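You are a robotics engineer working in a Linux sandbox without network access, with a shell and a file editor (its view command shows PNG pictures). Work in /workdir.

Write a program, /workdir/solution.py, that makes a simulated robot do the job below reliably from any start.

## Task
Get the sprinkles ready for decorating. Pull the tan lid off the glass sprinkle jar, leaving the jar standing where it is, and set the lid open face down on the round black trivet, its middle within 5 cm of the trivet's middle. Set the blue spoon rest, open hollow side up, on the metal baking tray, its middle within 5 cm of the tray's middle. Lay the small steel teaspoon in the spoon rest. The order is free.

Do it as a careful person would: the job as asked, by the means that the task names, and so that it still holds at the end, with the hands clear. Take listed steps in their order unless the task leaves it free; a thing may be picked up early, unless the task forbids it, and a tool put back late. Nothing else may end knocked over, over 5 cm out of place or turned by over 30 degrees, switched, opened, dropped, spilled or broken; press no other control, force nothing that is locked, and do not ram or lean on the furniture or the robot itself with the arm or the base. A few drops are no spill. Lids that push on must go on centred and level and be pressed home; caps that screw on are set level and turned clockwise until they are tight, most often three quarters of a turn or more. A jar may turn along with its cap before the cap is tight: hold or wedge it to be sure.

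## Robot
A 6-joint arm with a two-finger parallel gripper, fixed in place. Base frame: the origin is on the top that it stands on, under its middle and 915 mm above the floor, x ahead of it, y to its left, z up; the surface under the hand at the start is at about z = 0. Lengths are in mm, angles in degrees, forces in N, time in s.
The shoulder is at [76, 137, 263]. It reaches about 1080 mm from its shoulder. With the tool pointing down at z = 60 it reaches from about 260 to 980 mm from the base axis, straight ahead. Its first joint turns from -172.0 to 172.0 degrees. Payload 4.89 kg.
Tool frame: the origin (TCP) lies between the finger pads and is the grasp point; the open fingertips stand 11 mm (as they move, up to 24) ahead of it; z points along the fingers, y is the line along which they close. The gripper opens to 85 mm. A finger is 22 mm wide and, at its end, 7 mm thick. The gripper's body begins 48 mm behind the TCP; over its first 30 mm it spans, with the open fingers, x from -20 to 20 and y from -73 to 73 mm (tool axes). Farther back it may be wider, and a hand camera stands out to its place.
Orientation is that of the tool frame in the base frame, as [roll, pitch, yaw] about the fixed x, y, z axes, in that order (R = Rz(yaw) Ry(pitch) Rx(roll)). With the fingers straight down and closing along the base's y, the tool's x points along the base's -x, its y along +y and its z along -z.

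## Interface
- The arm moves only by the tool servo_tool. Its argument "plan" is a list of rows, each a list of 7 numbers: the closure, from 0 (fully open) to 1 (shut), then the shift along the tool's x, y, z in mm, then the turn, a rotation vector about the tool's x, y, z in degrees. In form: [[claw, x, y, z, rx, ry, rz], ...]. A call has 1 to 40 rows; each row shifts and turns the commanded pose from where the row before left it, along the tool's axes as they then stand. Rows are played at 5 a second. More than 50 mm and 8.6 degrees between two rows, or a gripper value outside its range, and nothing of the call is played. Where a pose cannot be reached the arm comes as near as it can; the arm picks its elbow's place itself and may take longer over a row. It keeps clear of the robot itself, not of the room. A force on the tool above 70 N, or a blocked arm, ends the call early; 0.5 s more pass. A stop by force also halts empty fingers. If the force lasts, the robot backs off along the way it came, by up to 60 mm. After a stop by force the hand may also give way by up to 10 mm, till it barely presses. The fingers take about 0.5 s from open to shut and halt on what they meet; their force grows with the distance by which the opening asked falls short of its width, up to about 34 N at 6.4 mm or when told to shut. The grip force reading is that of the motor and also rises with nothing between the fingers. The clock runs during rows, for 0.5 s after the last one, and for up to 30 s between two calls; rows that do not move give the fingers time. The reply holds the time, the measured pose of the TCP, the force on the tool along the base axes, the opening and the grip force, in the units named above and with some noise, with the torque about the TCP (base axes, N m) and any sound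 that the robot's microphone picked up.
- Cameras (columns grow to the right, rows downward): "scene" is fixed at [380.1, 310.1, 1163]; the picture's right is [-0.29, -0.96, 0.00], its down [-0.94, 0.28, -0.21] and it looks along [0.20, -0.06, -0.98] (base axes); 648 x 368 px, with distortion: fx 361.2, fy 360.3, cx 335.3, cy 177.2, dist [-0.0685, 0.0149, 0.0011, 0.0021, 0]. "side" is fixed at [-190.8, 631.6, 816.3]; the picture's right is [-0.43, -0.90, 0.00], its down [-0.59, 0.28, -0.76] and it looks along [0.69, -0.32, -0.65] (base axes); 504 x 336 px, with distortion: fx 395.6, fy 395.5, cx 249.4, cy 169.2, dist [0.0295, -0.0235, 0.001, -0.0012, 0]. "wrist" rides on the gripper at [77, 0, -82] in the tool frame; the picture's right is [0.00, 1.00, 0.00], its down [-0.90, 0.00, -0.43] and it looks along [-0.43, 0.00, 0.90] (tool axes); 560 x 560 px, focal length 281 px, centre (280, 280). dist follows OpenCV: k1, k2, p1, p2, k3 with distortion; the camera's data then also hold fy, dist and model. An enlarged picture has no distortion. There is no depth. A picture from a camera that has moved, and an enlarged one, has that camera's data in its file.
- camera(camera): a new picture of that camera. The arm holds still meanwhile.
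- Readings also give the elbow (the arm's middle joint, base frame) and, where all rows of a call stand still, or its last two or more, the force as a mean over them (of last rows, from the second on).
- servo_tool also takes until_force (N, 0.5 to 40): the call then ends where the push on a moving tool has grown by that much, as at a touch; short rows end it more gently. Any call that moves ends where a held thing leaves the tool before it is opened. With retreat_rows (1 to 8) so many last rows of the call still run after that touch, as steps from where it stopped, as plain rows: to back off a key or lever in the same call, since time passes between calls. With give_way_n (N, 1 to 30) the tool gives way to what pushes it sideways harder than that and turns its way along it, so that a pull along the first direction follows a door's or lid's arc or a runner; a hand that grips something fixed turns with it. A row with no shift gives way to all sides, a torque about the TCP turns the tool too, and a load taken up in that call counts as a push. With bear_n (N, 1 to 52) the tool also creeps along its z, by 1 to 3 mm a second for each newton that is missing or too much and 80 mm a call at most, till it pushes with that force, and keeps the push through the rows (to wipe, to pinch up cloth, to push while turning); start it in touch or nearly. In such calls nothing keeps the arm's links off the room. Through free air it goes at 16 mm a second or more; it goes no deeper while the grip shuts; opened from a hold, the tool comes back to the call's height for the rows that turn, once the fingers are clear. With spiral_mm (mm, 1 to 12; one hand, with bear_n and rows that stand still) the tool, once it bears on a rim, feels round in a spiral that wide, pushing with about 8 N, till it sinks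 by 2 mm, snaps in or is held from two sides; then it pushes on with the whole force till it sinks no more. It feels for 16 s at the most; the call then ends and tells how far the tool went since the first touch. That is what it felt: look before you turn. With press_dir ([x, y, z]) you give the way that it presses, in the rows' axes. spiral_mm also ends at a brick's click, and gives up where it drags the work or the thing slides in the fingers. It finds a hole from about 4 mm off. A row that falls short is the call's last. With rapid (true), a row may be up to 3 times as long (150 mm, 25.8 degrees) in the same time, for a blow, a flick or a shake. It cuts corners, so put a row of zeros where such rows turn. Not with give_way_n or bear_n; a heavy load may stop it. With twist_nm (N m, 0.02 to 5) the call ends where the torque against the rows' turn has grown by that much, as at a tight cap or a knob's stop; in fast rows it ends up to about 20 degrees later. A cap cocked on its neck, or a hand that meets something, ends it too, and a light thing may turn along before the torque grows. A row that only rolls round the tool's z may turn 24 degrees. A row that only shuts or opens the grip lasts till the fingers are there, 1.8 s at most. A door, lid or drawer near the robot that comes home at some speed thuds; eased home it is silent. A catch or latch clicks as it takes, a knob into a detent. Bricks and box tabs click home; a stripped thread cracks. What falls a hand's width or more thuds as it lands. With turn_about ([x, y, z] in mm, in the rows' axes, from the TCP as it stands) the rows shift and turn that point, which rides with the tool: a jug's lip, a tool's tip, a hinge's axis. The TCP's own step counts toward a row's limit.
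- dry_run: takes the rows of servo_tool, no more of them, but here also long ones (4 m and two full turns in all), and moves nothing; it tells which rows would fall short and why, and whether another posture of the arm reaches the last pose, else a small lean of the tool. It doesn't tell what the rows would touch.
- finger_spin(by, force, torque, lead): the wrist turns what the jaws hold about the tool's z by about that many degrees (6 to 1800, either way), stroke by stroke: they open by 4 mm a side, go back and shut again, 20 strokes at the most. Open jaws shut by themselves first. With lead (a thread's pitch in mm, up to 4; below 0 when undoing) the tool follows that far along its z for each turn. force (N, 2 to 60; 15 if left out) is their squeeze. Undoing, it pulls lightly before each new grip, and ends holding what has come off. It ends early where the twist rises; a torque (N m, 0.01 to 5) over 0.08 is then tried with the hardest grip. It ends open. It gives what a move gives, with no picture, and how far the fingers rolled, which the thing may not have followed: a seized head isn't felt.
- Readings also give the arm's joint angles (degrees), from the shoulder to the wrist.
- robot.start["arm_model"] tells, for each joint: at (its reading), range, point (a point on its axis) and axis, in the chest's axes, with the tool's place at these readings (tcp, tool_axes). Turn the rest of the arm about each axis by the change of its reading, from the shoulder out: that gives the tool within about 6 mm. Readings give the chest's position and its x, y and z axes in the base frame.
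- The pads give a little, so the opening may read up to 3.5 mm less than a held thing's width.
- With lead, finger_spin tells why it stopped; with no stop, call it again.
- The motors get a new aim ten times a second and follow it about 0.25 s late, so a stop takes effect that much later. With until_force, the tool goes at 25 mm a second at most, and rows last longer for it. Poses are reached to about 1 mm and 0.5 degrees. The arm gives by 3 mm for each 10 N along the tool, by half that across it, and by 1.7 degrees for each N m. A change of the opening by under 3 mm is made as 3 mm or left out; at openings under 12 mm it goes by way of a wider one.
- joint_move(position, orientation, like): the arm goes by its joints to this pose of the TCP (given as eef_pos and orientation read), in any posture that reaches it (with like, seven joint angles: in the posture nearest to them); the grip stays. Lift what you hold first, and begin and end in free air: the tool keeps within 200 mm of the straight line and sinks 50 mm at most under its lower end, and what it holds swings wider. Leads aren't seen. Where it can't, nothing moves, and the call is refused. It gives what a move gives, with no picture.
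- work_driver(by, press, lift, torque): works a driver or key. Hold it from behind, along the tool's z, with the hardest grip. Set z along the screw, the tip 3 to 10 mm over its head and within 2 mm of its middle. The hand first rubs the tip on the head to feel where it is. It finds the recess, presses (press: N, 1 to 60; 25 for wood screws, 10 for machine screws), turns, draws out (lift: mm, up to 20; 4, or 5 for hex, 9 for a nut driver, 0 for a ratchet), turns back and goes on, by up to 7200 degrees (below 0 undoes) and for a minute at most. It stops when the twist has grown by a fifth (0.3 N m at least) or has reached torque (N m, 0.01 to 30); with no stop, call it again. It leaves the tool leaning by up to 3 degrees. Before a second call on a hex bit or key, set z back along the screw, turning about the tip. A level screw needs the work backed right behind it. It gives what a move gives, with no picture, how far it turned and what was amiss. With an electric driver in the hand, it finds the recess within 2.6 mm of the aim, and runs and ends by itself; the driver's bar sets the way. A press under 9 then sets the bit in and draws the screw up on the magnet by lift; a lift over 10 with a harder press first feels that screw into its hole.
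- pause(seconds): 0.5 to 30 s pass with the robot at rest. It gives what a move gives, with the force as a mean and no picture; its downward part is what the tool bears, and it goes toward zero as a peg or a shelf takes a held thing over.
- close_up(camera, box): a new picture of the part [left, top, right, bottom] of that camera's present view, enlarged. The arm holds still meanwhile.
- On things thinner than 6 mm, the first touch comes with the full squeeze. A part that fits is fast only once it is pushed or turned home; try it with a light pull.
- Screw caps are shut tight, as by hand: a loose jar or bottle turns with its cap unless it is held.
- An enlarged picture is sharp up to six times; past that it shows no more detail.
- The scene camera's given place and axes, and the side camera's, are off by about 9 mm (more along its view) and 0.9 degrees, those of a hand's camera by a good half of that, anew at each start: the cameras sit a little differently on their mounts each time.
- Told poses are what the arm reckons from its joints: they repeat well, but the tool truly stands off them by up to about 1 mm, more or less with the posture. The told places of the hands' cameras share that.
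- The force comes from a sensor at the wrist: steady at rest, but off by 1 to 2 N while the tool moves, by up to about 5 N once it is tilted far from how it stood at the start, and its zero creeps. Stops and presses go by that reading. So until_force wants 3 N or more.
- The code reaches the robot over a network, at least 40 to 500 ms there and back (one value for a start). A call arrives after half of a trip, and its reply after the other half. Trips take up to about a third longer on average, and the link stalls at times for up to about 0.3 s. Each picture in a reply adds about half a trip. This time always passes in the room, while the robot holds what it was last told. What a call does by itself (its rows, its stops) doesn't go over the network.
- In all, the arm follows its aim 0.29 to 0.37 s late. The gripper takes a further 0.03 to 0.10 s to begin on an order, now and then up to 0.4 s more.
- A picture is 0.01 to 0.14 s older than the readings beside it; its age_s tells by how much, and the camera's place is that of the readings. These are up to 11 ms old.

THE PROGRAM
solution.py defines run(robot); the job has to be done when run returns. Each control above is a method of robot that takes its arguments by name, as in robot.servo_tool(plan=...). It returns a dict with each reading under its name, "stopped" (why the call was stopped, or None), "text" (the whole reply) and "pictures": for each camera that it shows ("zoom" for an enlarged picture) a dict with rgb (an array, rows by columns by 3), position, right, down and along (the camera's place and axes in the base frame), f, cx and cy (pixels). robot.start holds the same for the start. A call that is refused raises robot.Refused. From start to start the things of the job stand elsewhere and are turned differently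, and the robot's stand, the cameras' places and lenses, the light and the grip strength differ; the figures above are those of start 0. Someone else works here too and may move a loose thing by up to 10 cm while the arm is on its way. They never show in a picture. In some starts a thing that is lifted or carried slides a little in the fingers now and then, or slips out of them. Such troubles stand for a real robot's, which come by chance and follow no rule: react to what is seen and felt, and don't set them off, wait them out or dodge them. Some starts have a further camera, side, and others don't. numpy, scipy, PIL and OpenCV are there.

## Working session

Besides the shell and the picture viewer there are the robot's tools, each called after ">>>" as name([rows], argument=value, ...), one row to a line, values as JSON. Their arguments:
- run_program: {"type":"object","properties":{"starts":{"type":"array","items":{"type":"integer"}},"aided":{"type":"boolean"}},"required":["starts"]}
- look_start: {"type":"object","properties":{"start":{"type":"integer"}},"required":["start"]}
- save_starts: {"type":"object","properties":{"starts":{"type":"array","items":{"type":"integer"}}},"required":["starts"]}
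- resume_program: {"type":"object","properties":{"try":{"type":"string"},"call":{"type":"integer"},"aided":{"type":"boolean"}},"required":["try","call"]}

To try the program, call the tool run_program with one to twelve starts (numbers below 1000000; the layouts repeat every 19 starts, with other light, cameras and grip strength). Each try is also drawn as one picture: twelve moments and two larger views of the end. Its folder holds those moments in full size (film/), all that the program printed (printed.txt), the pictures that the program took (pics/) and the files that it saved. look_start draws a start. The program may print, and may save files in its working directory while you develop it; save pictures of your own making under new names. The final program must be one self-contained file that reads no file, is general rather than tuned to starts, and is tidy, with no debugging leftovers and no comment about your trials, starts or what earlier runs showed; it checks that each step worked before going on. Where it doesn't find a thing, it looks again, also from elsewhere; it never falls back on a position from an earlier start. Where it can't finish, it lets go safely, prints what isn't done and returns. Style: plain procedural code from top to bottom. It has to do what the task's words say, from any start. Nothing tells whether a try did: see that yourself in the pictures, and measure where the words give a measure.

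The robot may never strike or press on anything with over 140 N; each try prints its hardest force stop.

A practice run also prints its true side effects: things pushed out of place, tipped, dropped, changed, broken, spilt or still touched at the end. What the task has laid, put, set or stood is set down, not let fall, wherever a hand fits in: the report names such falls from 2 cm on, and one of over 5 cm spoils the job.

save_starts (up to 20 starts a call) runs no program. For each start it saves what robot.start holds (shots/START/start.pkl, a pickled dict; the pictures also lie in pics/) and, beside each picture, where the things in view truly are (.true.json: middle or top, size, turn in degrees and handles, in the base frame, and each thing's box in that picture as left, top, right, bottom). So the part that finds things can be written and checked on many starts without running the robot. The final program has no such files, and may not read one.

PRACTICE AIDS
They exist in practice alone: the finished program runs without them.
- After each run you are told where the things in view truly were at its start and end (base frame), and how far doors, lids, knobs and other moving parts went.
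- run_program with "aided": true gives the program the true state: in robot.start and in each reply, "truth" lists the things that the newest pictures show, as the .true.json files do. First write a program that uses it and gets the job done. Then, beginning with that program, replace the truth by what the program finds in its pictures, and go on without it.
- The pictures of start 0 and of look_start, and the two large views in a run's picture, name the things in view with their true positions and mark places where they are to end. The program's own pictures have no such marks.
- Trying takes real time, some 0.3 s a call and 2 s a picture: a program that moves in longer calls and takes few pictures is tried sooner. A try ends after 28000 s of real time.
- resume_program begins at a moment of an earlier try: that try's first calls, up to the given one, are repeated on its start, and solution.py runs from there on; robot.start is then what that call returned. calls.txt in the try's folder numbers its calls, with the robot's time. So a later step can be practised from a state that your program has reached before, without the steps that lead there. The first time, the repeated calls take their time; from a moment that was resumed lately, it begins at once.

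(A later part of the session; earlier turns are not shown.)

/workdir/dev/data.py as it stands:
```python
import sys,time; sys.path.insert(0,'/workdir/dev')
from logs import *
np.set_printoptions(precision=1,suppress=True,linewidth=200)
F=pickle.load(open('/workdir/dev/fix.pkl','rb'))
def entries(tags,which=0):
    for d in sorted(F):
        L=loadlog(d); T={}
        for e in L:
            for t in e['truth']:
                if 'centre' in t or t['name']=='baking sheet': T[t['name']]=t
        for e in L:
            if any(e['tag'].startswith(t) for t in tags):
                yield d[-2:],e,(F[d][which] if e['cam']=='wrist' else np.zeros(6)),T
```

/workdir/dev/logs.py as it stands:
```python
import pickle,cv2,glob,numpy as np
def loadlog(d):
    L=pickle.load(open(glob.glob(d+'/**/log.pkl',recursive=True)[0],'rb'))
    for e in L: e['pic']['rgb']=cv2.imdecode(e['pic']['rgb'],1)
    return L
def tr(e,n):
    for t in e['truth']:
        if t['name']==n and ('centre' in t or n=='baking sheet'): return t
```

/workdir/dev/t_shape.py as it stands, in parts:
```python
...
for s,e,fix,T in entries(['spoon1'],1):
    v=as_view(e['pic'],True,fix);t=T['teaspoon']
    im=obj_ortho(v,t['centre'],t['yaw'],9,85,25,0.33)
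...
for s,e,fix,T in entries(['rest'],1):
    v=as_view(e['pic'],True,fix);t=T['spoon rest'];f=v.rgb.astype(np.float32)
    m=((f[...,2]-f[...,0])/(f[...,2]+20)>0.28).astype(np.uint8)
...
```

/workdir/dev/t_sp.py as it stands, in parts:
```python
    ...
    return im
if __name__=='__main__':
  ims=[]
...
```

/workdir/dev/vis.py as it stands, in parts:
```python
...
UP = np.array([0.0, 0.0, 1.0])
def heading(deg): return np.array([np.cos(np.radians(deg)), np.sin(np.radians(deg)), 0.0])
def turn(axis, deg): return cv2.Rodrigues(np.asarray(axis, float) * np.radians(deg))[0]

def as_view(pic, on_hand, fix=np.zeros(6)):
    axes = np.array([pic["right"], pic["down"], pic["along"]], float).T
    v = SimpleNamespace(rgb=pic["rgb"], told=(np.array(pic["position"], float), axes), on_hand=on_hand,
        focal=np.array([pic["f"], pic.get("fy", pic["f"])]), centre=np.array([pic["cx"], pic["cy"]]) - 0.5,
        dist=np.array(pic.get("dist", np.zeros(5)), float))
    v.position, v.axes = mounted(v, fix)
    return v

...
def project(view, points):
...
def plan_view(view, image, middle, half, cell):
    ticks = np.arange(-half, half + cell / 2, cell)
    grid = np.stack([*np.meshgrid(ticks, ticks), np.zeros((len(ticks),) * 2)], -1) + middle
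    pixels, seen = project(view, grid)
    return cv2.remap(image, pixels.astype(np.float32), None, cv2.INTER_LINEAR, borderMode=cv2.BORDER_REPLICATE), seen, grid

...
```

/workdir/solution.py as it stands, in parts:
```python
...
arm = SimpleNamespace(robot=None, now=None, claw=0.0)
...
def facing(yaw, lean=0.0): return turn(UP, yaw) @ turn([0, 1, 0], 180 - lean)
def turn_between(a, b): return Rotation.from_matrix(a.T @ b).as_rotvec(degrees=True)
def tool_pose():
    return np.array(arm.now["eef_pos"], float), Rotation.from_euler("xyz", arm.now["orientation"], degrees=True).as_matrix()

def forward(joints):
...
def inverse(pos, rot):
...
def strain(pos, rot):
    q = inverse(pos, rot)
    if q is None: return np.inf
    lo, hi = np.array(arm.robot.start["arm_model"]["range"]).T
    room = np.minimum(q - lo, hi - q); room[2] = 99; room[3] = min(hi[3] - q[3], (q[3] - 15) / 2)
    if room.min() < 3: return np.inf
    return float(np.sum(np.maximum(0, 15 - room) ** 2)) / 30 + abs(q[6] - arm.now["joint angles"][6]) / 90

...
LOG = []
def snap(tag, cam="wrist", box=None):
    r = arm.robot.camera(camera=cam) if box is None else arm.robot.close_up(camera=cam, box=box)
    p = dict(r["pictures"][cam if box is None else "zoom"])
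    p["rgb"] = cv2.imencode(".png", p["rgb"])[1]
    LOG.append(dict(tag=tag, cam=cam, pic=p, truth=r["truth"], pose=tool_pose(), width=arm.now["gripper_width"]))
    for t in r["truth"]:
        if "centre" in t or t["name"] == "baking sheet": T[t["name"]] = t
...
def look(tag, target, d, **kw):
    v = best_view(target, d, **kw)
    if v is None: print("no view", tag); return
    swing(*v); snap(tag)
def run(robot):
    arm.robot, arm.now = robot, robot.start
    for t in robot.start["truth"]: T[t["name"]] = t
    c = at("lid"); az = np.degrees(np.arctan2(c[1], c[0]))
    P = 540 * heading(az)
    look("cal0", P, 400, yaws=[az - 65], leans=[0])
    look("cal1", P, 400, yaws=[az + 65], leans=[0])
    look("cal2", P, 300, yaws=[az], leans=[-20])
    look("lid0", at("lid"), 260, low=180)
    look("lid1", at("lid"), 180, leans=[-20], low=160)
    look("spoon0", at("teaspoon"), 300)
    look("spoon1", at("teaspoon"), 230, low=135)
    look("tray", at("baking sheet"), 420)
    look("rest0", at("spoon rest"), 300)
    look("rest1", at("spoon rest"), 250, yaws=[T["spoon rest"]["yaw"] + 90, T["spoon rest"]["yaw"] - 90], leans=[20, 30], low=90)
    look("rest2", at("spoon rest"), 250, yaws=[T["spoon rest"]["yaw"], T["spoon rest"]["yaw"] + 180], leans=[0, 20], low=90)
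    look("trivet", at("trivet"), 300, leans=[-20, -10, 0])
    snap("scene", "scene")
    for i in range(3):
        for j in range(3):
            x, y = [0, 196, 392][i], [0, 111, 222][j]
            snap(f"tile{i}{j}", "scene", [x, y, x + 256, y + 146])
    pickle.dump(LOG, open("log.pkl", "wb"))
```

View /tmp/m.png

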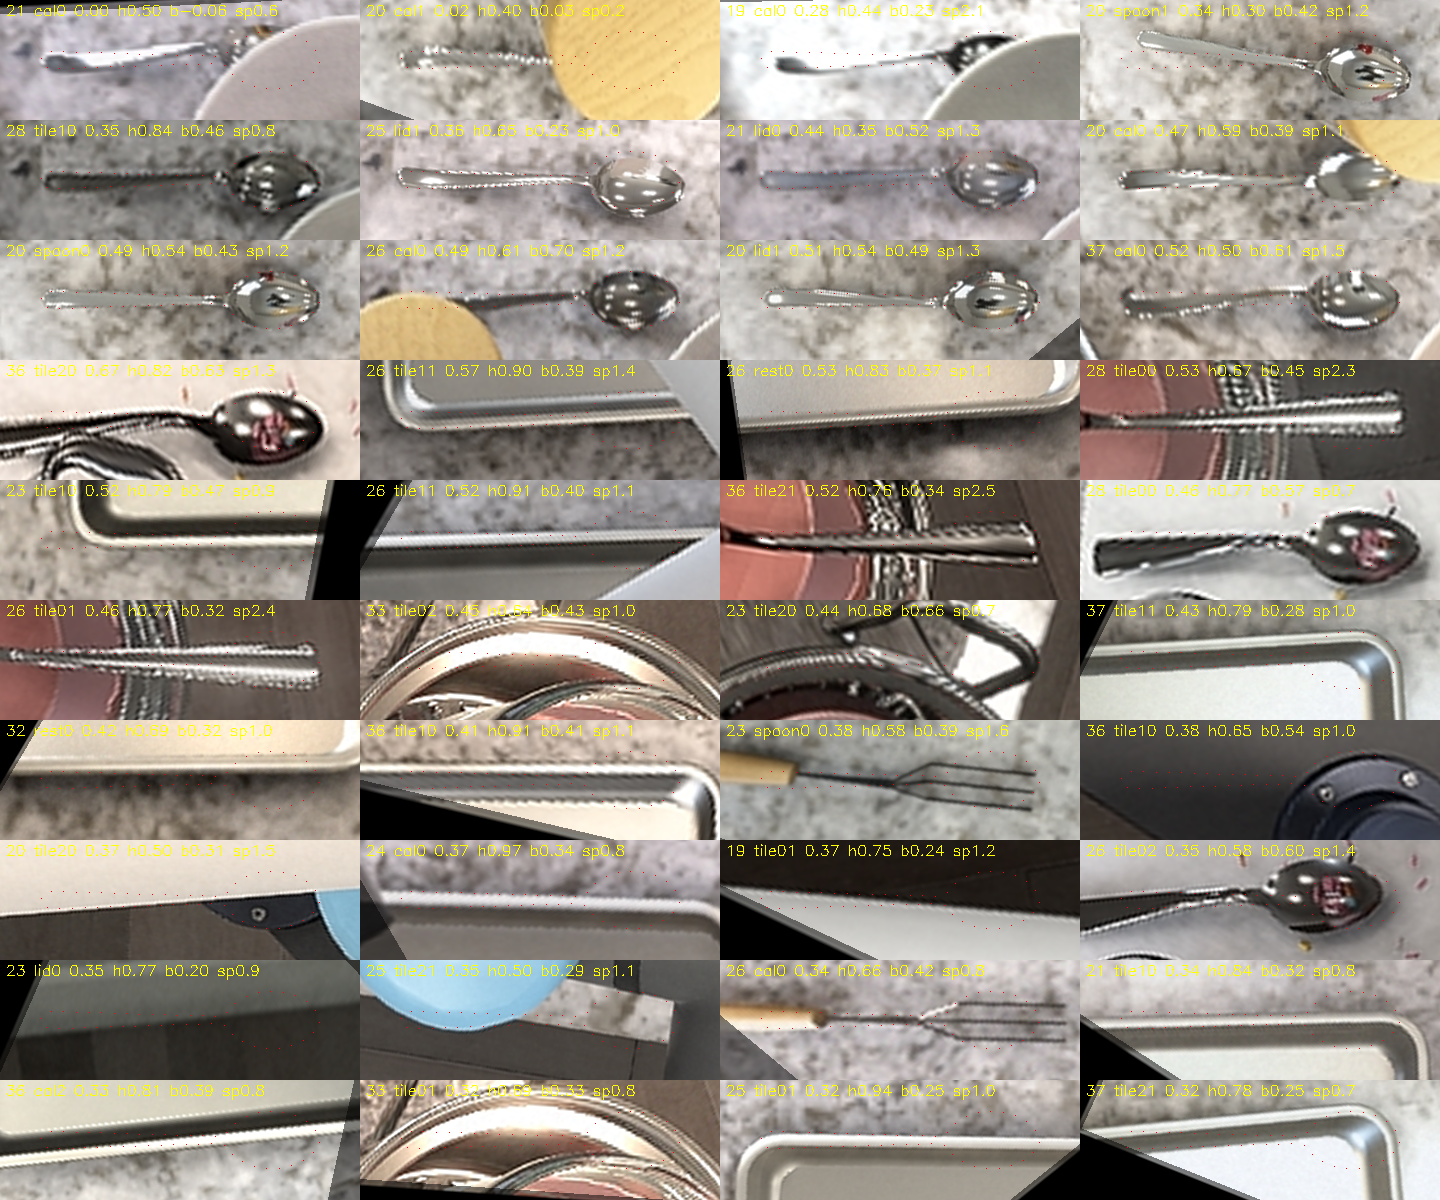

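```bash
cd /workdir/dev; cp find.py find_old.py; cat > find.py <<'E'
from vis import *

def colours(rgb):
    return cv2.split(rgb.astype(np.float32) + 25)

def lightness(rgb):
    return np.log(sum(colours(rgb)) / 3)

def darkness(rgb):
    light = lightness(rgb)
    return np.maximum(0, np.percentile(light, 80).astype(np.float32) - light)

def blueness(rgb):
    r, g, b = colours(rgb)
    return np.clip(1 - np.maximum(r, 0.87 * g) / b, 0.08, 0.45)

def tanness(rgb):
    r, g, b = colours(rgb)
    return np.clip((np.minimum(r, g) - b) / r, 0.04, 0.3)

def is_grey(rgb):
    r, g, b = colours(cv2.blur(rgb, (3, 3)))
    return (np.abs(r / g - np.median(r / g)) < 0.15) & (np.abs(b / g - np.median(b / g)) < 0.22)

def grain(rgb):
    light = lightness(rgb)
    return cv2.blur(np.abs(cv2.GaussianBlur(light, (0, 0), 0.7) - cv2.GaussianBlur(light, (0, 0), 1.6)), (5, 5))

def is_pink(rgb):
    r, g, b = colours(rgb)
    return (r > 1.2 * g) & (b > 0.85 * g)

def mirrored(profile):
    side = np.array(profile, float)
    return np.vstack([side * [1, -1, 1], side[::-1]])

def circle(radius, z):
    return np.array([radius * heading(a) + z * UP for a in range(0, 360, 5)])

def strokes(points, along):
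    along = along / np.linalg.norm(along, axis=1, keepdims=True)
    return SimpleNamespace(points=points, along=along, inward=np.cross(UP, along))

def outline(name, corners, channel, surface, signed, edge, cell, turn_step=360, wall=0.0, spread=0.0, guards=(), feet=(0,), enough=0.45, distance=300):
    loop = np.vstack([corners, corners[:1]])
    points = np.stack([np.interp(np.linspace(0, len(corners), 240, endpoint=False), range(len(loop)), c) for c in loop.T], 1)
    rim = strokes(points, np.roll(points, -1, 0) - np.roll(points, 1, 0))
    guards = [strokes(np.linspace(a, b, 24), np.tile(np.subtract(b, a), (24, 1))) for a, b in guards]
    inside = np.vstack([points * [0.9, k, 1] for k in (0.15, 0.45, 0.75)])
    return SimpleNamespace(**locals(), order=1 if signed else 2, reach=np.linalg.norm(points[:, :2], axis=1).max())

SPOON_EDGE = mirrored([(-69.5, 1, 7), (-66, 4, 7), (-45, 3.8, 7), (-24, 3.1, 8), (-3, 2.5, 9), (18, 1.8, 9), (23, 3, 9), (27, 8, 9), (34, 12.3, 9), (42, 14.2, 9), (50, 14, 9), (58, 12, 9), (65, 8.3, 9), (69.5, 3, 9)])
SPOON_GUARDS = [((-112, 0, 8), (-78, 0, 8)), ((78, 0, 8), (112, 0, 8)), ((-65, 12, 8), (12, 10, 8)), ((-65, -12, 8), (12, -10, 8))]
LID = outline("lid", circle(35, 25), tanness, lambda c: tanness(c) > 0.13, True, 0.02, 2.5, wall=14, feet=(85, 19, 2))
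TRIVET = outline("trivet", circle(90, 18), darkness, lambda c: (darkness(c) > 0.3) & is_grey(c), True, 0.06, 4, wall=6, enough=0.3)
BOWL = outline("wafer bowl", circle(73, 67), lightness, lambda c: 2.0 * is_pink(c), False, 0.03, 3, spread=1.5)
TRAY = outline("baking sheet", mirrored([(-184, 20, 11), (-184, 62, 11), (-184, 108, 11), (-170, 124, 11), (-115, 124, 11), (-58, 124, 11), (0, 124, 11), (58, 124, 11), (115, 124, 11), (170, 124, 11), (184, 108, 11), (184, 62, 11), (184, 20, 11)]), lightness, lambda c: (grain(c) < 0.012) & is_grey(c), False, 0.025, 4, 3, spread=5)
REST = outline("spoon rest", mirrored([(-109, 4, 11), (-102, 16, 11), (-90, 22.7, 11), (-72, 23.5, 11), (-53, 23.5, 12), (-34, 23.5, 14), (-15, 23.6, 15), (-3, 29, 16), (8, 36.5, 17), (20, 42, 18), (35, 45.8, 20), (50, 47, 21), (65, 46, 22), (80, 42, 22), (95, 32, 22), (104, 21, 22), (109, 8, 22)]), blueness, lambda c: blueness(c) > 0.3, True, 0.025, 4, 6, feet=(2,))
SPOON = outline("teaspoon", SPOON_EDGE, lightness, lambda c: (grain(c) > 2 * np.median(grain(c))) & is_grey(c), False, 0.025, 1.4, 3, guards=SPOON_GUARDS, feet=(1,))

def edge_field(image, shape, mm_per_pixel):
    smooth = cv2.GaussianBlur(image, (0, 0), 0.8)
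    slope = (cv2.Scharr(smooth, -1, 1, 0) + 1j * cv2.Scharr(smooth, -1, 0, 1)) / 32
    size = np.abs(slope) + 1e-6
    field = (slope / size) ** shape.order * size ** 2 / (size ** 2 + shape.edge ** 2)
    return cv2.GaussianBlur(np.dstack([field.real, field.imag]).astype(np.float32), (0, 0), shape.spread / mm_per_pixel + 0.1)

def sample(image, pixels):
    return cv2.remap(image, pixels[None].astype(np.float32), None, cv2.INTER_LINEAR)[0]

def agreement(view, field, shape, line, pos, yaw):
    rot = turn(UP, yaw)
    points = line.points @ rot.T + pos
    points[:, 2] -= shape.wall * (np.sum((line.inward @ rot.T) * (points - view.position), 1) > 0)
    (pixels, ahead), (seen, _) = project(view, np.array([points, points + line.along @ rot.T]))
    way = (ahead - pixels) @ [1, 1j]
    normal = (-1j * way / (np.abs(way) + 1e-9)) ** shape.order
    found = sample(field, pixels)
    return (found[:, 0] * normal.real + found[:, 1] * normal.imag) * seen, seen

def likeness(view, field, surface, shape, pos, yaw):
    marks, seen = agreement(view, field, shape, shape.rim, pos, yaw)
    parts = np.sort([m[s].mean() for m, s in zip(np.split(marks, 12), np.split(seen, 12)) if s.sum() > 9] or [0])
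    edges = (parts[:(len(parts) + 1) // 2].mean() + parts.mean()) / 2 * min(1, seen.mean() / 0.7)
    clutter = sum(max(0, agreement(view, field, shape, guard, pos, yaw)[0].mean() - 0.2) for guard in shape.guards)
    pixels, seen = project(view, shape.inside @ turn(UP, yaw).T + pos)
    filled = (sample(surface, pixels) * seen).sum() / (seen.sum() + 1)
    return float(edges * max(0, 1 - clutter) * min(1, filled / 0.6)), edges, clutter, filled

def refine(view, field, shape, pos, yaw):
    spin = 50 / shape.reach * (shape.turn_step < 360)
    def cost(d):
        return -agreement(view, field, shape, shape.rim, pos + [d[0], d[1], 0], yaw + spin * d[2])[0].mean()
    d = minimize(cost, np.zeros(3), method="Nelder-Mead", options=dict(initial_simplex=np.vstack([np.zeros(3), np.eye(3) * shape.cell]), xatol=0.1, fatol=1e-3, maxfev=120)).x
    return pos + [d[0], d[1], 0], yaw + spin * d[2]

def rough_places(view, image, shape, middle, half):
    top = shape.points[:, 2].mean() * UP
    blur = 0.4 * shape.cell * view.focal[0] / np.linalg.norm(middle - view.position)
    flat, seen, grid = plan_view(view, cv2.GaussianBlur(image, (0, 0), max(0.3, blur)), middle + top, half + shape.reach, shape.cell)
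    if not seen.any():
        return
    left, upper, width, height = cv2.boundingRect(seen.astype(np.uint8))
    crop = np.s_[upper:upper + height, left:left + width]
    field, grid = (edge_field(flat, shape, shape.cell) * seen[..., None])[crop], grid[crop] - top
    lines = [(shape.rim, 1)] + [(guard, -1.3) for guard in shape.guards]
    size = int(max(np.linalg.norm(line.points[:, :2], axis=1).max() for line, _ in lines) / shape.cell) + 2
    field = cv2.copyMakeBorder(field, size, size, size, size, cv2.BORDER_CONSTANT)
    best, best_yaw = np.zeros(grid.shape[:2], np.float32), np.zeros(grid.shape[:2])
    for yaw in range(0, 360, shape.turn_step):
        stencil = np.zeros((2 * size + 1, 2 * size + 1, 2), np.float32)
        for line, weight in lines:
            x, y = np.rint((line.points @ turn(UP, yaw).T)[:, :2] / shape.cell).astype(int).T + size
            normal = (line.inward @ turn(UP, yaw).T @ [1, 1j, 0]) ** shape.order
            np.add.at(stencil, (y, x), weight * np.stack([normal.real, normal.imag], 1))
        match = cv2.matchTemplate(field, stencil, cv2.TM_CCORR)
        best_yaw[match > best] = yaw
        best = np.maximum(best, match)
    best[np.linalg.norm(grid - middle, axis=2) > half] = 0
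    for _ in range(12):
        at = np.unravel_index(np.argmax(best), best.shape)
        if best[at] < 25:
            return
        yield grid[at], best_yaw[at]
        best[np.linalg.norm(grid - grid[at], axis=2) < 0.2 * shape.reach] = 0

def search(view, shape, middle, half):
    image, surface = shape.channel(view.rgb), shape.surface(view.rgb).astype(np.float32)
    field = edge_field(image, shape, np.linalg.norm(middle - view.position) / view.focal[0])
    finds = []
    for foot in shape.feet:
        for pos, yaw in rough_places(view, image, shape, np.array([*middle[:2], foot]), half):
            pos, yaw = refine(view, field, shape, pos, yaw)
            l = likeness(view, field, surface, shape, pos, yaw)
            finds.append(SimpleNamespace(pos=pos, yaw=yaw, score=l[0], parts=l[1:]))
    return sorted(finds, key=lambda f: -f.score)
E
cat > t_find.py <<'E'
from data import *; from find import *
cv2.setNumThreads(1)
def truthpos(T,sh):
    t=T[sh.name]; c=np.array(t.get('centre',t.get('top'))); c[2]=85 if sh is LID else sh.feet[0]
    return c,t['yaw']
def rep(s,tag,fs,c,yaw,sh,tol):
    ok=[f for f in fs if np.linalg.norm(f.pos-c)<tol]; bad=[f for f in fs if np.linalg.norm(f.pos-c)>=max(tol,40)]
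    per=180 if sh is TRAY else 360
    return (ok[0].score if ok else 0, bad[0].score if bad else 0, np.linalg.norm(ok[0].pos-c) if ok else 99, abs((ok[0].yaw-yaw+per/2)%per-per/2) if ok and sh.turn_step<360 else 0,*(ok[0].parts if ok else (0,0,0)))
def show(name,R,t0):
    R=np.array(R);print(name,round(time.time()-t0,1))
    print('  ok ',(R[:,0]*100).astype(int),'bad',(R[:,1]*100).astype(int));print('  err',R[:,2],'yaw',R[:,3].max().round(1)); print('  fill',(R[:,6]*100).astype(int),'clut',(R[:,5]*100).astype(int))
if __name__=='__main__':
  for sh,tags in [(LID,['lid0']),(LID,['lid1']),(SPOON,['spoon0']),(SPOON,['spoon1']),(TRAY,['tray']),(REST,['rest0']),(TRIVET,['trivet'])]:
    R=[];t0=time.time()
    for s,e,fix,T in entries(tags):
        v=as_view(e['pic'],True,fix);c,yaw=truthpos(T,sh)
        R.append(rep(s,e['tag'],search(v,sh,c+[20,10,0],150),c,yaw,sh,15))
    show((sh.name,tags),R,t0)
E
timeout 570 python3 t_find.py
```

```text
('lid', ['lid0']) 5.0
  ok  [85 68 82 68 84 85 84 80 87 69 84 85] bad [15 13 14 15 14 15 13 15 15 15 15 14]
  err [1.1 2.5 2.  0.2 2.2 1.3 1.  0.9 1.2 0.6 2.  1.8] yaw 0.0
  fill [99 99 99 99 99 99 99 99 99 99 99 99] clut [0 0 0 0 0 0 0 0 0 0 0 0]
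('lid', ['lid1']) 5.0
  ok  [77 75 87 78 77 76 87 53 83 50 83 75] bad [11 10 12 12 10 12 10 12 10 12 12 10]
  err [0.7 1.5 0.5 1.7 2.7 0.5 1.1 0.4 0.5 0.8 1.7 1.6] yaw 0.0
  fill [99 99 99 99 99 99 99 99 99 99 99 99] clut [0 0 0 0 0 0 0 0 0 0 0 0]
('teaspoon', ['spoon0']) 16.7
  ok  [32 58 61 79 42 57 51 58 51 52 39 56] bad [26 32 27 40 15 22 30 35 23 32 25 34]
  err [1.  2.1 1.4 0.7 1.7 2.3 0.7 1.2 1.  0.5 5.5 1.8] yaw 0.8
  fill [80 92 89 99 76 97 83 91 89 93 89 94] clut [0 0 0 0 0 0 0 0 3 0 0 0]
('teaspoon', ['spoon1']) 16.3
  ok  [40 54 71 78  0 60 57 51 55 42 33 48] bad [19 35 27 33  9 20 26 25 30 33 12 46]
  err [ 0.6  2.2  1.9  0.6 99.   1.7  0.1  1.1  1.4  0.6  1.4  1.5] yaw 2.5
  fill [81 80 88 96  0 97 76 84 84 86 78 95] clut [0 0 0 0 0 0 0 0 0 0 0 0]
('baking sheet', ['tray']) 9.4
  ok  [50 47 55 53 50 57 46 46 48 48 58 47] bad [18 17 16 24 24 17 20 23 17 24 27 20]
  err [10.3 10.6  7.1  6.5  7.4  5.7  6.5  9.2  8.4  9.9  7.8 10.1] yaw 0.9
  fill [78 78 80 79 79 79 96 78 99 79 79 78] clut [0 0 0 0 0 0 0 0 0 0 0 0]
('spoon rest', ['rest0']) 4.6
  ok  [84 90 86 85 88 87 78 84 88 69 86 84] bad [24 41 44 24 23 22 17 22 25 21 25 23]
  err [1.2 0.5 2.  2.  3.1 2.3 1.6 2.4 0.1 1.4 1.9 0.2] yaw 1.3
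  fill [99 97 97 97 95 96 97 95 99 99 97 99] clut [0 0 0 0 0 0 0 0 0 0 0 0]
('trivet', ['trivet']) 2.7
  ok  [68 81 88 81 83  0 82 57 77 36 74 83] bad [7 8 5 7 6 0 6 5 6 4 6 7]
  err [ 0.9  1.4  0.7  1.2  1.2 99.   0.3  0.6  1.1  1.3  1.1  0.6] yaw 0.0
  fill [99 99 99 98 99  0 99 99 99 99 99 99] clut [0 0 0 0 0 0 0 0 0 0 0 0]
```

```bash
cd /workdir; cp solution.py dev/collect1.py; python3 - <<'E'
s=open('solution.py').read()
s=s[:s.index("def run(robot):")]
s+='''
def rows_for(poses):
    pos, rot = tool_pose(); rows = []
    for p, r in poses:
        rows.append([0.0, *rot.T @ (p - pos), *turn_between(rot, r)]); pos, rot = p, r
    return np.array(rows).tolist()
def path(pos, rot):
    a, b = np.array(arm.now["joint angles"]), inverse(pos, rot)
    return [forward(a + (b - a) * t)[:2] for t in np.linspace(0, 1, 13)[1:]]
def zoom_on(tag, c, mm):
    pic = arm.robot.camera(camera="wrist")["pictures"]["wrist"]
    d = c - pic["position"]; z = d @ pic["along"]
    u, v, h = 280 + pic["f"] * (d @ pic["right"]) / z, 280 + pic["f"] * (d @ pic["down"]) / z, pic["f"] * mm / z
    snap(tag, "wrist", [int(max(0,u - h)), int(max(0,v - h)), int(min(560,u + h)), int(min(560,v + h))])
def run(robot):
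    arm.robot, arm.now = robot, robot.start
    for t in robot.start["truth"]: T[t["name"]] = t
    snap("scene", "scene")
    c = at("lid"); az = np.degrees(np.arctan2(c[1], c[0]))
    P = 540 * heading(az)
    look("cal0", P, 400, yaws=[az - 65], leans=[0])
    look("cal1", P, 400, yaws=[az + 65], leans=[0])
    look("cal2", P, 300, yaws=[az], leans=[-20])
    look("spoon0", at("teaspoon"), 300)
    zoom_on("zspoon0", at("teaspoon"), 160)
    look("spoon1", at("teaspoon"), 230, low=135)
    zoom_on("zspoon1", at("teaspoon"), 95)
    look("bowl", at("teaspoon")*.9, 420)
    look("tray", at("baking sheet"), 420)
    c = at("trivet"); az = np.degrees(np.arctan2(c[1], c[0]))
    why = set()
    for lean in (0, -10, -20, -30):
        out = []
        for dy in (-60, -30, 0, 30, 60):
            rot = facing(az + dy, lean); p = c + 20 * UP - 10 * rot[:, 2]
            if inverse(p + 90 * UP, rot) is None or inverse(p, rot) is None: out.append("noik"); continue
            r = robot.dry_run(plan=rows_for(path(p + 90 * UP, rot) + [(p, rot)]))
            out.append((round(strain(p, rot), 1), "ok" if not r.get("would fall short") else "X"))
            if r.get("would fall short"): why.add(r["text"][:420])
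        print(c[:2], lean, out)
    print(list(why)[:1])
    pickle.dump(LOG, open("log.pkl", "wb"))
'''
open('solution.py','w').write(s)
E
```

```text
(no output)
```

>>> run_program(starts=[20,21,23,24,25,27,33,34,36,37], aided=true)

```text
start 20: the program ran to its end; ended at 26 s after 39 calls; force stops 0; side effects: none; picture: runs/013_start20/film.png
truly, at the start (base frame, mm): sprinkle jar middle [720.0, 57.0, 47.0], turned -87.0 degrees; lid middle [720.0, 57.0, 97.0], turned -87.0 degrees; trivet top [129.0, 234.0, 18.0], turned 102.0 degrees; spoon rest middle [330.0, -287.0, 14.0], turned 101.0 degrees; baking sheet top [440.0, -11.0, 4.0], turned 135.0 degrees; teaspoon middle [759.0, 128.0, 7.0], turned -45.0 degrees; wafer bowl middle [608.0, 240.0, 34.0], turned 135.0 degrees; baking tray middle [440.0, -11.0, 9.0], turned 135.0 degrees
truly, at the end (base frame, mm): sprinkle jar middle [720.0, 57.0, 47.0], turned -87.0 degrees; lid middle [720.0, 57.0, 97.0], turned -87.0 degrees; trivet top [129.0, 234.0, 18.0], turned 102.0 degrees; spoon rest middle [330.0, -287.0, 14.0], turned 101.0 degrees; baking sheet top [440.0, -11.0, 4.0], turned 135.0 degrees; teaspoon middle [759.0, 128.0, 7.0], turned -45.0 degrees; baking tray middle [440.0, -11.0, 9.0], turned 135.0 degrees; wafer bowl middle [608.0, 240.0, 34.0], turned 135.0 degrees
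[129. 234.] 0 [(inf, 'X'), (inf, 'X'), (inf, 'X'), (inf, 'X'), (inf, 'X')]
[129. 234.] -10 [(inf, 'X'), (np.float64(3.8), 'ok'), (np.float64(2.7), 'ok'), (np.float64(3.2), 'ok'), (np.float64(4.9), 'X')]
[129. 234.] -20 [(np.float64(3.2), 'ok'), (np.float64(0.7), 'ok'), (np.float64(0.1), 'ok'), (np.float64(0.4), 'ok'), (np.float64(1.6), 'ok')]
[129. 234.] -30 [(np.float64(1.0), 'ok'), (np.float64(0.2), 'ok'), (np.float64(0.0), 'ok'), (np.float64(0.2), 'ok'), (np.float64(0.4), 'ok')]
["would fall short: row 13 (row 13: the arm would meet the robot's body; short by 44.0 mm and 0.0 degrees; no clear posture reaches the last pose from here; it does with the tool turned by [-15.0, 0.0, 3.0] degrees about the base axes)"]

start 21: the program ran to its end; ended at 25 s after 39 calls; force stops 0; side effects: none; picture: runs/013_start21/film.png
truly, at the start (base frame, mm): sprinkle jar middle [827.0, -89.0, 47.0], turned -167.0 degrees; lid middle [827.0, -89.0, 97.0], turned -167.0 degrees; trivet top [260.0, -86.0, 18.0], turned 128.0 degrees; spoon rest middle [507.0, -555.0, 14.0], turned -72.0 degrees; baking sheet top [640.0, -251.0, 4.0], turned 137.0 degrees; teaspoon middle [905.0, 14.0, 7.0], turned 135.0 degrees; baking tray middle [640.0, -251.0, 9.0], turned 137.0 degrees
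truly, at the end (base frame, mm): sprinkle jar middle [827.0, -89.0, 47.0], turned -167.0 degrees; lid middle [827.0, -89.0, 97.0], turned -167.0 degrees; trivet top [260.0, -86.0, 18.0], turned 128.0 degrees; spoon rest middle [507.0, -555.0, 14.0], turned -72.0 degrees; baking sheet top [640.0, -251.0, 4.0], turned 137.0 degrees; teaspoon middle [905.0, 14.0, 7.0], turned 135.0 degrees; baking tray middle [640.0, -251.0, 9.0], turned 137.0 degrees; wafer bowl middle [750.0, 28.0, 34.0], turned 135.0 degrees
truly, parts that move: first island drawer slides from 0 (shut) to 420 (open) mm: 0 at the start, 0 to 0 on the way, 0 at the end
[260. -86.] 0 [(inf, 'X'), (inf, 'X'), (inf, 'X'), (inf, 'X'), (inf, 'X')]
[260. -86.] -10 [(inf, 'X'), (inf, 'X'), (inf, 'X'), (inf, 'X'), (inf, 'X')]
[260. -86.] -20 [(np.float64(3.6), 'ok'), (np.float64(1.5), 'ok'), (np.float64(1.4), 'ok'), (np.float64(2.7), 'ok'), (inf, 'X')]
[260. -86.] -30 [(np.float64(0.8), 'ok'), (np.float64(0.1), 'ok'), (np.float64(0.1), 'ok'), (np.float64(0.4), 'ok'), (np.float64(2.9), 'ok')]
["would fall short: row 12, 13 (row 12: the arm would meet the robot's body; short by 22.0 mm and 1.0 degrees; another posture of the arm reaches the last pose)"]

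start 23: the program ran to its end; ended at 21 s after 39 calls; force stops 0; side effects: none; picture: runs/013_start23/film.png
truly, at the start (base frame, mm): sprinkle jar middle [766.0, 105.0, 47.0], turned -123.0 degrees; lid middle [766.0, 105.0, 97.0], turned -123.0 degrees; trivet top [12.0, 316.0, 19.0], turned -13.0 degrees; spoon rest middle [324.0, -322.0, 14.0], turned -118.0 degrees; baking sheet top [365.0, 66.0, 4.0], turned 123.0 degrees; teaspoon middle [588.0, 427.0, 7.0], turned -39.0 degrees; baking tray middle [365.0, 66.0, 9.0], turned 123.0 degrees
truly, at the end (base frame, mm): sprinkle jar middle [766.0, 105.0, 47.0], turned -123.0 degrees; lid middle [766.0, 105.0, 97.0], turned -123.0 degrees; trivet top [12.0, 316.0, 19.0], turned -13.0 degrees; spoon rest middle [324.0, -322.0, 14.0], turned -118.0 degrees; baking sheet top [365.0, 66.0, 4.0], turned 123.0 degrees; teaspoon middle [588.0, 427.0, 7.0], turned -39.0 degrees; baking tray middle [365.0, 66.0, 9.0], turned 123.0 degrees; wafer bowl middle [537.0, 311.0, 34.0], turned 135.0 degrees
[ 12. 316.] 0 [(np.float64(1.3), 'ok'), (np.float64(0.9), 'ok'), (np.float64(0.6), 'ok'), (np.float64(0.9), 'ok'), (np.float64(1.2), 'ok')]
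[ 12. 316.] -10 [(np.float64(0.7), 'ok'), (np.float64(0.3), 'ok'), (np.float64(0.1), 'ok'), (np.float64(0.2), 'ok'), (np.float64(0.5), 'ok')]
[ 12. 316.] -20 [(np.float64(0.6), 'ok'), (np.float64(0.3), 'ok'), (np.float64(0.1), 'ok'), (np.float64(0.2), 'ok'), (np.float64(0.5), 'ok')]
[ 12. 316.] -30 [(np.float64(0.5), 'ok'), (np.float64(0.3), 'ok'), (np.float64(0.1), 'ok'), (np.float64(0.1), 'ok'), (np.float64(0.4), 'ok')]
[]

start 24: the program ran to its end; ended at 39 s after 39 calls; force stops 0; side effects: none; picture: runs/013_start24/film.png
truly, at the start (base frame, mm): sprinkle jar middle [921.0, -165.0, 47.0], turned 18.0 degrees; lid middle [921.0, -165.0, 97.0], turned 18.0 degrees; trivet top [249.0, -16.0, 18.0], turned -44.0 degrees; spoon rest middle [287.0, -334.0, 14.0], turned -176.0 degrees; baking sheet top [677.0, -346.0, 4.0], turned 136.0 degrees; teaspoon middle [905.0, 14.0, 7.0], turned 135.0 degrees; pretzel bag middle [475.0, 244.0, 49.0]; plain pretzel middle [531.0, 244.0, 40.0], turned -111.0 degrees; plain pretzel middle [528.0, 246.0, 34.0], turned -160.0 degrees; plain pretzel middle [496.0, 266.0, 31.0], turned -117.0 degrees; plain pretzel middle [489.0, 272.0, 27.0], turned 164.0 degrees; plain pretzel middle [447.0, 296.0, 30.0], turned 70.0 degrees; plain pretzel middle [480.0, 274.0, 23.0], turned 96.0 degrees; plain pretzel middle [527.0, 235.0, 28.0], turned 65.0 degrees; plain pretzel middle [527.0, 249.0, 23.0], turned 168.0 degrees; plain pretzel middle [489.0, 210.0, 39.0], turned 150.0 degrees
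truly, at the end (base frame, mm): sprinkle jar middle [921.0, -165.0, 47.0], turned 18.0 degrees; lid middle [921.0, -165.0, 97.0], turned 18.0 degrees; trivet top [249.0, -16.0, 18.0], turned -44.0 degrees; spoon rest middle [287.0, -334.0, 14.0], turned -176.0 degrees; baking sheet top [677.0, -346.0, 4.0], turned 136.0 degrees; teaspoon middle [905.0, 14.0, 7.0], turned 135.0 degrees; baking tray middle [677.0, -346.0, 9.0], turned 136.0 degrees
[249. -16.] 0 [(inf, 'X'), (inf, 'X'), (inf, 'X'), (inf, 'X'), (inf, 'X')]
[249. -16.] -10 [(inf, 'X'), (inf, 'X'), (inf, 'X'), (inf, 'X'), (inf, 'X')]
[249. -16.] -20 [(inf, 'X'), (np.float64(4.3), 'X'), (np.float64(3.9), 'X'), (inf, 'X'), (inf, 'X')]
[249. -16.] -30 [(np.float64(2.9), 'ok'), (np.float64(0.7), 'ok'), (np.float64(0.4), 'ok'), (np.float64(1.4), 'ok'), (np.float64(5.1), 'X')]
["would fall short: row 12, 13 (row 12: the arm would meet the robot's body; short by 47.0 mm and 2.0 degrees; no clear posture reaches the last pose from here; it does with the tool turned by [-10.0, 11.0, 0.0] degrees about the base axes)"]

start 25: the program ran to its end; ended at 22 s after 39 calls; force stops 0; side effects: none; picture: runs/013_start25/film.png
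truly, at the start (base frame, mm): sprinkle jar middle [744.0, 547.0, 47.0], turned 21.0 degrees; lid middle [744.0, 547.0, 97.0], turned 21.0 degrees; trivet top [285.0, 168.0, 18.0], turned -155.0 degrees; spoon rest middle [639.0, -78.0, 14.0], turned 137.0 degrees; baking sheet top [630.0, 275.0, 4.0], turned -178.0 degrees; teaspoon middle [630.0, 650.0, 7.0], turned -180.0 degrees; baking tray middle [630.0, 275.0, 9.0], turned -178.0 degrees
truly, at the end (base frame, mm): sprinkle jar middle [744.0, 547.0, 47.0], turned 21.0 degrees; lid middle [744.0, 547.0, 97.0], turned 21.0 degrees; trivet top [285.0, 168.0, 18.0], turned -155.0 degrees; spoon rest middle [639.0, -78.0, 14.0], turned 137.0 degrees; baking sheet top [630.0, 275.0, 4.0], turned -178.0 degrees; teaspoon middle [630.0, 650.0, 7.0], turned -180.0 degrees; baking tray middle [630.0, 275.0, 9.0], turned -178.0 degrees; wafer bowl middle [510.0, 550.0, 34.0], turned -180.0 degrees
[285. 168.] 0 [(np.float64(4.3), 'X'), (np.float64(4.0), 'X'), (np.float64(3.9), 'X'), (np.float64(4.3), 'X'), (np.float64(4.6), 'X')]
[285. 168.] -10 [(np.float64(2.1), 'ok'), (np.float64(0.8), 'ok'), (np.float64(0.4), 'ok'), (np.float64(0.9), 'ok'), (np.float64(1.9), 'ok')]
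[285. 168.] -20 [(np.float64(0.6), 'ok'), (np.float64(0.2), 'ok'), (np.float64(0.1), 'ok'), (np.float64(0.3), 'ok'), (np.float64(0.7), 'ok')]
[285. 168.] -30 [(np.float64(0.3), 'ok'), (np.float64(0.1), 'ok'), (np.float64(0.1), 'ok'), (np.float64(0.3), 'ok'), (np.float64(0.5), 'ok')]
["would fall short: row 13 (row 13: the arm would meet the robot's body; short by 4.0 mm and 0.0 degrees; no clear posture reaches the last pose from here; it does with the tool turned by [-13.0, -8.0, 0.0] degrees about the base axes)"]

start 27: the program ran to its end; ended at 24 s after 39 calls; force stops 0; side effects: none; picture: runs/013_start27/film.png
truly, at the start (base frame, mm): sprinkle jar middle [909.0, -114.0, 47.0], turned 91.0 degrees; lid middle [909.0, -114.0, 97.0], turned 91.0 degrees; trivet top [263.0, -31.0, 18.0], turned -41.0 degrees; spoon rest middle [412.0, -327.0, 14.0], turned 125.0 degrees; baking sheet top [675.0, -216.0, 4.0], turned 137.0 degrees; teaspoon middle [940.0, 49.0, 7.0], turned 135.0 degrees; pretzel bag middle [510.0, 279.0, 49.0]; plain pretzel middle [465.0, 284.0, 37.0], turned -112.0 degrees; plain pretzel middle [475.0, 297.0, 32.0], turned 88.0 degrees; plain pretzel middle [467.0, 286.0, 25.0], turned 55.0 degrees; plain pretzel middle [503.0, 269.0, 32.0], turned -147.0 degrees; plain pretzel middle [524.0, 246.0, 39.0], turned 150.0 degrees; plain pretzel middle [479.0, 284.0, 20.0], turned 59.0 degrees; plain pretzel middle [483.0, 331.0, 30.0], turned 70.0 degrees; plain pretzel middle [534.0, 245.0, 35.0], turned 23.0 degrees; plain pretzel middle [513.0, 273.0, 26.0], turned -113.0 degrees
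truly, at the end (base frame, mm): sprinkle jar middle [909.0, -114.0, 47.0], turned 91.0 degrees; lid middle [909.0, -114.0, 97.0], turned 91.0 degrees; trivet top [263.0, -31.0, 18.0], turned -41.0 degrees; spoon rest middle [412.0, -327.0, 14.0], turned 125.0 degrees; baking sheet top [675.0, -216.0, 4.0], turned 137.0 degrees; teaspoon middle [940.0, 49.0, 7.0], turned 135.0 degrees; baking tray middle [675.0, -216.0, 9.0], turned 137.0 degrees; wafer bowl middle [785.0, 64.0, 34.0], turned 135.0 degrees
[263. -31.] 0 [(inf, 'X'), (inf, 'X'), (inf, 'X'), (inf, 'X'), (inf, 'X')]
[263. -31.] -10 [(inf, 'X'), (inf, 'X'), (inf, 'X'), (inf, 'X'), (inf, 'X')]
[263. -31.] -20 [(inf, 'X'), (np.float64(2.6), 'ok'), (np.float64(2.3), 'ok'), (np.float64(3.8), 'ok'), (inf, 'X')]
[263. -31.] -30 [(np.float64(1.7), 'ok'), (np.float64(0.2), 'ok'), (np.float64(0.1), 'ok'), (np.float64(0.7), 'ok'), (np.float64(3.5), 'ok')]
["would fall short: row 12, 13 (row 12: the arm would meet the robot's body; short by 31.0 mm and 2.0 degrees; another posture of the arm reaches the last pose)"]

start 33: the program ran to its end; ended at 20 s after 39 calls; force stops 0; side effects: none; picture: runs/013_start33/film.png
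truly, at the start (base frame, mm): sprinkle jar middle [887.0, -196.0, 47.0], turned -15.0 degrees; lid middle [887.0, -196.0, 97.0], turned -15.0 degrees; trivet top [347.0, -78.0, 18.0], turned 140.0 degrees; spoon rest middle [459.0, -528.0, 14.0], turned -114.0 degrees; baking sheet top [640.0, -251.0, 4.0], turned 137.0 degrees; teaspoon middle [829.0, -86.0, 7.0], turned 26.0 degrees; wafer bowl middle [750.0, 28.0, 34.0], turned 135.0 degrees; plain pretzel middle [531.0, 244.0, 40.0], turned -111.0 degrees; plain pretzel middle [498.0, 210.0, 35.0], turned 23.0 degrees; plain pretzel middle [505.0, 204.0, 31.0], turned 137.0 degrees; plain pretzel middle [489.0, 210.0, 39.0], turned 150.0 degrees; plain pretzel middle [528.0, 246.0, 34.0], turned -160.0 degrees; pretzel bag middle [475.0, 244.0, 49.0]; plain pretzel middle [527.0, 235.0, 28.0], turned 65.0 degrees; plain pretzel middle [513.0, 213.0, 23.0], turned -107.0 degrees; plain pretzel middle [506.0, 204.0, 18.0], turned -8.0 degrees
truly, at the end (base frame, mm): sprinkle jar middle [887.0, -196.0, 47.0], turned -15.0 degrees; lid middle [887.0, -196.0, 97.0], turned -15.0 degrees; trivet top [347.0, -78.0, 18.0], turned 140.0 degrees; spoon rest middle [459.0, -528.0, 14.0], turned -114.0 degrees; baking sheet top [640.0, -251.0, 4.0], turned 137.0 degrees; teaspoon middle [829.0, -86.0, 7.0], turned 26.0 degrees; baking tray middle [640.0, -251.0, 9.0], turned 137.0 degrees; wafer bowl middle [750.0, 28.0, 34.0], turned 135.0 degrees
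[347. -78.] 0 [(np.float64(2.6), 'ok'), (np.float64(2.3), 'ok'), (np.float64(2.3), 'ok'), (np.float64(2.7), 'ok'), (np.float64(3.0), 'ok')]
[347. -78.] -10 [(np.float64(0.8), 'ok'), (np.float64(0.2), 'ok'), (np.float64(0.2), 'ok'), (np.float64(0.5), 'ok'), (np.float64(1.4), 'ok')]
[347. -78.] -20 [(np.float64(0.4), 'ok'), (np.float64(0.1), 'ok'), (np.float64(0.1), 'ok'), (np.float64(0.4), 'ok'), (np.float64(0.7), 'ok')]
[347. -78.] -30 [(np.float64(0.3), 'ok'), (np.float64(0.1), 'ok'), (np.float64(0.1), 'ok'), (np.float64(0.3), 'ok'), (np.float64(0.6), 'ok')]
[]

start 34: the program ran to its end; ended at 29 s after 39 calls; force stops 0; side effects: none; picture: runs/013_start34/film.png
truly, at the start (base frame, mm): sprinkle jar middle [841.0, -4.0, 47.0], turned -14.0 degrees; lid middle [841.0, -4.0, 97.0], turned -14.0 degrees; trivet top [231.0, 102.0, 18.0], turned 149.0 degrees; spoon rest middle [328.0, -352.0, 14.0], turned -20.0 degrees; baking sheet top [579.0, -194.0, 4.0], turned 152.0 degrees; teaspoon middle [856.0, 112.0, 7.0], turned 140.0 degrees; wafer bowl middle [679.0, 170.0, 34.0], turned 135.0 degrees; trivet middle [231.0, 102.0, 9.0], turned 149.0 degrees; plain pretzel middle [434.0, 345.0, 31.0], turned 137.0 degrees; plain pretzel middle [418.0, 352.0, 39.0], turned 150.0 degrees; plain pretzel middle [427.0, 351.0, 35.0], turned 23.0 degrees; plain pretzel middle [435.0, 345.0, 18.0], turned -8.0 degrees; plain pretzel middle [443.0, 354.0, 23.0], turned -107.0 degrees; pretzel bag middle [404.0, 385.0, 49.0]; plain pretzel middle [433.0, 343.0, 9.0], turned 155.0 degrees; plain pretzel middle [461.0, 385.0, 40.0], turned -111.0 degrees
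truly, at the end (base frame, mm): sprinkle jar middle [841.0, -4.0, 47.0], turned -14.0 degrees; lid middle [841.0, -4.0, 97.0], turned -14.0 degrees; trivet top [231.0, 102.0, 18.0], turned 149.0 degrees; spoon rest middle [328.0, -352.0, 14.0], turned -20.0 degrees; baking sheet top [579.0, -194.0, 4.0], turned 152.0 degrees; teaspoon middle [856.0, 112.0, 7.0], turned 140.0 degrees; baking tray middle [579.0, -194.0, 9.0], turned 152.0 degrees
truly, parts that move: first island drawer slides from 0 (shut) to 420 (open) mm: 0 at the start, 0 to 0 on the way, 0 at the end
[231. 102.] 0 [(inf, 'X'), (inf, 'X'), (inf, 'X'), (inf, 'X'), (inf, 'X')]
[231. 102.] -10 [(inf, 'X'), (inf, 'X'), (inf, 'X'), (inf, 'X'), (inf, 'X')]
[231. 102.] -20 [(inf, 'X'), (np.float64(3.9), 'X'), (np.float64(2.8), 'ok'), (np.float64(3.8), 'ok'), (inf, 'X')]
[231. 102.] -30 [(np.float64(3.3), 'ok'), (np.float64(0.6), 'ok'), (np.float64(0.1), 'ok'), (np.float64(0.6), 'ok'), (np.float64(2.7), 'ok')]
["would fall short: row 12, 13 (row 12: the arm would meet the robot's body; short by 53.0 mm and 2.0 degrees; another posture of the arm reaches the last pose)"]

start 36: the program ran to its end; ended at 34 s after 39 calls; force stops 0; side effects: none; picture: runs/013_start36/film.png
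truly, at the start (base frame, mm): sprinkle jar middle [974.0, -202.0, 47.0], turned 27.0 degrees; lid middle [974.0, -202.0, 97.0], turned 27.0 degrees; trivet top [273.0, -59.0, 18.0], turned -115.0 degrees; spoon rest middle [298.0, -409.0, 14.0], turned 90.0 degrees; baking sheet top [596.0, -250.0, 4.0], turned -30.0 degrees; teaspoon middle [905.0, 14.0, 7.0], turned 135.0 degrees; plain pretzel middle [489.0, 210.0, 39.0], turned 150.0 degrees; plain pretzel middle [505.0, 204.0, 31.0], turned 137.0 degrees; plain pretzel middle [498.0, 210.0, 35.0], turned 23.0 degrees; wafer bowl middle [750.0, 28.0, 34.0], turned 135.0 degrees; plain pretzel middle [506.0, 204.0, 18.0], turned -8.0 degrees; trivet middle [273.0, -59.0, 9.0], turned -115.0 degrees; plain pretzel middle [513.0, 213.0, 23.0], turned -107.0 degrees; pretzel bag middle [475.0, 244.0, 49.0]; plain pretzel middle [504.0, 201.0, 9.0], turned 155.0 degrees; baking tray middle [596.0, -250.0, 9.0], turned -30.0 degrees
truly, at the end (base frame, mm): sprinkle jar middle [974.0, -202.0, 47.0], turned 27.0 degrees; lid middle [974.0, -202.0, 97.0], turned 27.0 degrees; trivet top [273.0, -59.0, 18.0], turned -115.0 degrees; spoon rest middle [298.0, -409.0, 14.0], turned 90.0 degrees; baking sheet top [596.0, -250.0, 4.0], turned -30.0 degrees; teaspoon middle [905.0, 14.0, 7.0], turned 135.0 degrees; baking tray middle [596.0, -250.0, 9.0], turned -30.0 degrees; wafer bowl middle [750.0, 28.0, 34.0], turned 135.0 degrees
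[273. -59.] 0 [(inf, 'X'), (inf, 'X'), (inf, 'X'), (inf, 'X'), (inf, 'X')]
[273. -59.] -10 [(inf, 'X'), (inf, 'X'), (inf, 'X'), (inf, 'X'), (inf, 'X')]
[273. -59.] -20 [(np.float64(3.5), 'ok'), (np.float64(1.3), 'ok'), (np.float64(1.1), 'ok'), (np.float64(2.3), 'ok'), (inf, 'X')]
[273. -59.] -30 [(np.float64(0.8), 'ok'), (np.float64(0.1), 'ok'), (np.float64(0.1), 'ok'), (np.float64(0.3), 'ok'), (np.float64(2.4), 'ok')]
["would fall short: row 13 (row 13: the arm would meet the robot's body; short by 73.0 mm and 0.0 degrees; another posture of the arm reaches the last pose)"]

start 37: the program ran to its end; ended at 20 s after 39 calls; force stops 0; side effects: none; picture: runs/013_start37/film.png
truly, at the start (base frame, mm): sprinkle jar middle [954.0, -190.0, 47.0], turned 57.0 degrees; lid middle [954.0, -190.0, 97.0], turned 57.0 degrees; trivet top [279.0, -91.0, 18.0], turned -74.0 degrees; spoon rest middle [521.0, -432.0, 14.0], turned 138.0 degrees; baking sheet top [640.0, -251.0, 4.0], turned 137.0 degrees; teaspoon middle [830.0, -126.0, 7.0], turned 78.0 degrees; trivet middle [279.0, -91.0, 9.0], turned -74.0 degrees
truly, at the end (base frame, mm): sprinkle jar middle [954.0, -190.0, 47.0], turned 57.0 degrees; lid middle [954.0, -190.0, 97.0], turned 57.0 degrees; trivet top [279.0, -91.0, 18.0], turned -74.0 degrees; spoon rest middle [521.0, -432.0, 14.0], turned 138.0 degrees; baking sheet top [640.0, -251.0, 4.0], turned 137.0 degrees; teaspoon middle [830.0, -126.0, 7.0], turned 78.0 degrees; baking tray middle [640.0, -251.0, 9.0], turned 137.0 degrees; wafer bowl middle [750.0, 28.0, 34.0], turned 135.0 degrees
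[279. -91.] 0 [(inf, 'X'), (inf, 'X'), (inf, 'X'), (inf, 'X'), (inf, 'X')]
[279. -91.] -10 [(inf, 'X'), (np.float64(3.9), 'ok'), (np.float64(3.8), 'ok'), (np.float64(5.0), 'X'), (inf, 'X')]
[279. -91.] -20 [(np.float64(2.0), 'ok'), (np.float64(0.5), 'ok'), (np.float64(0.4), 'ok'), (np.float64(1.3), 'ok'), (np.float64(4.0), 'ok')]
[279. -91.] -30 [(np.float64(0.3), 'ok'), (np.float64(0.1), 'ok'), (np.float64(0.1), 'ok'), (np.float64(0.3), 'ok'), (np.float64(1.5), 'ok')]
["would fall short: row 13 (row 13: the arm would meet the robot's body; short by 27.0 mm and 0.0 degrees; no clear posture reaches the last pose from here; it does with the tool turned by [-14.0, -3.0, 3.0] degrees about the base axes)"]
```

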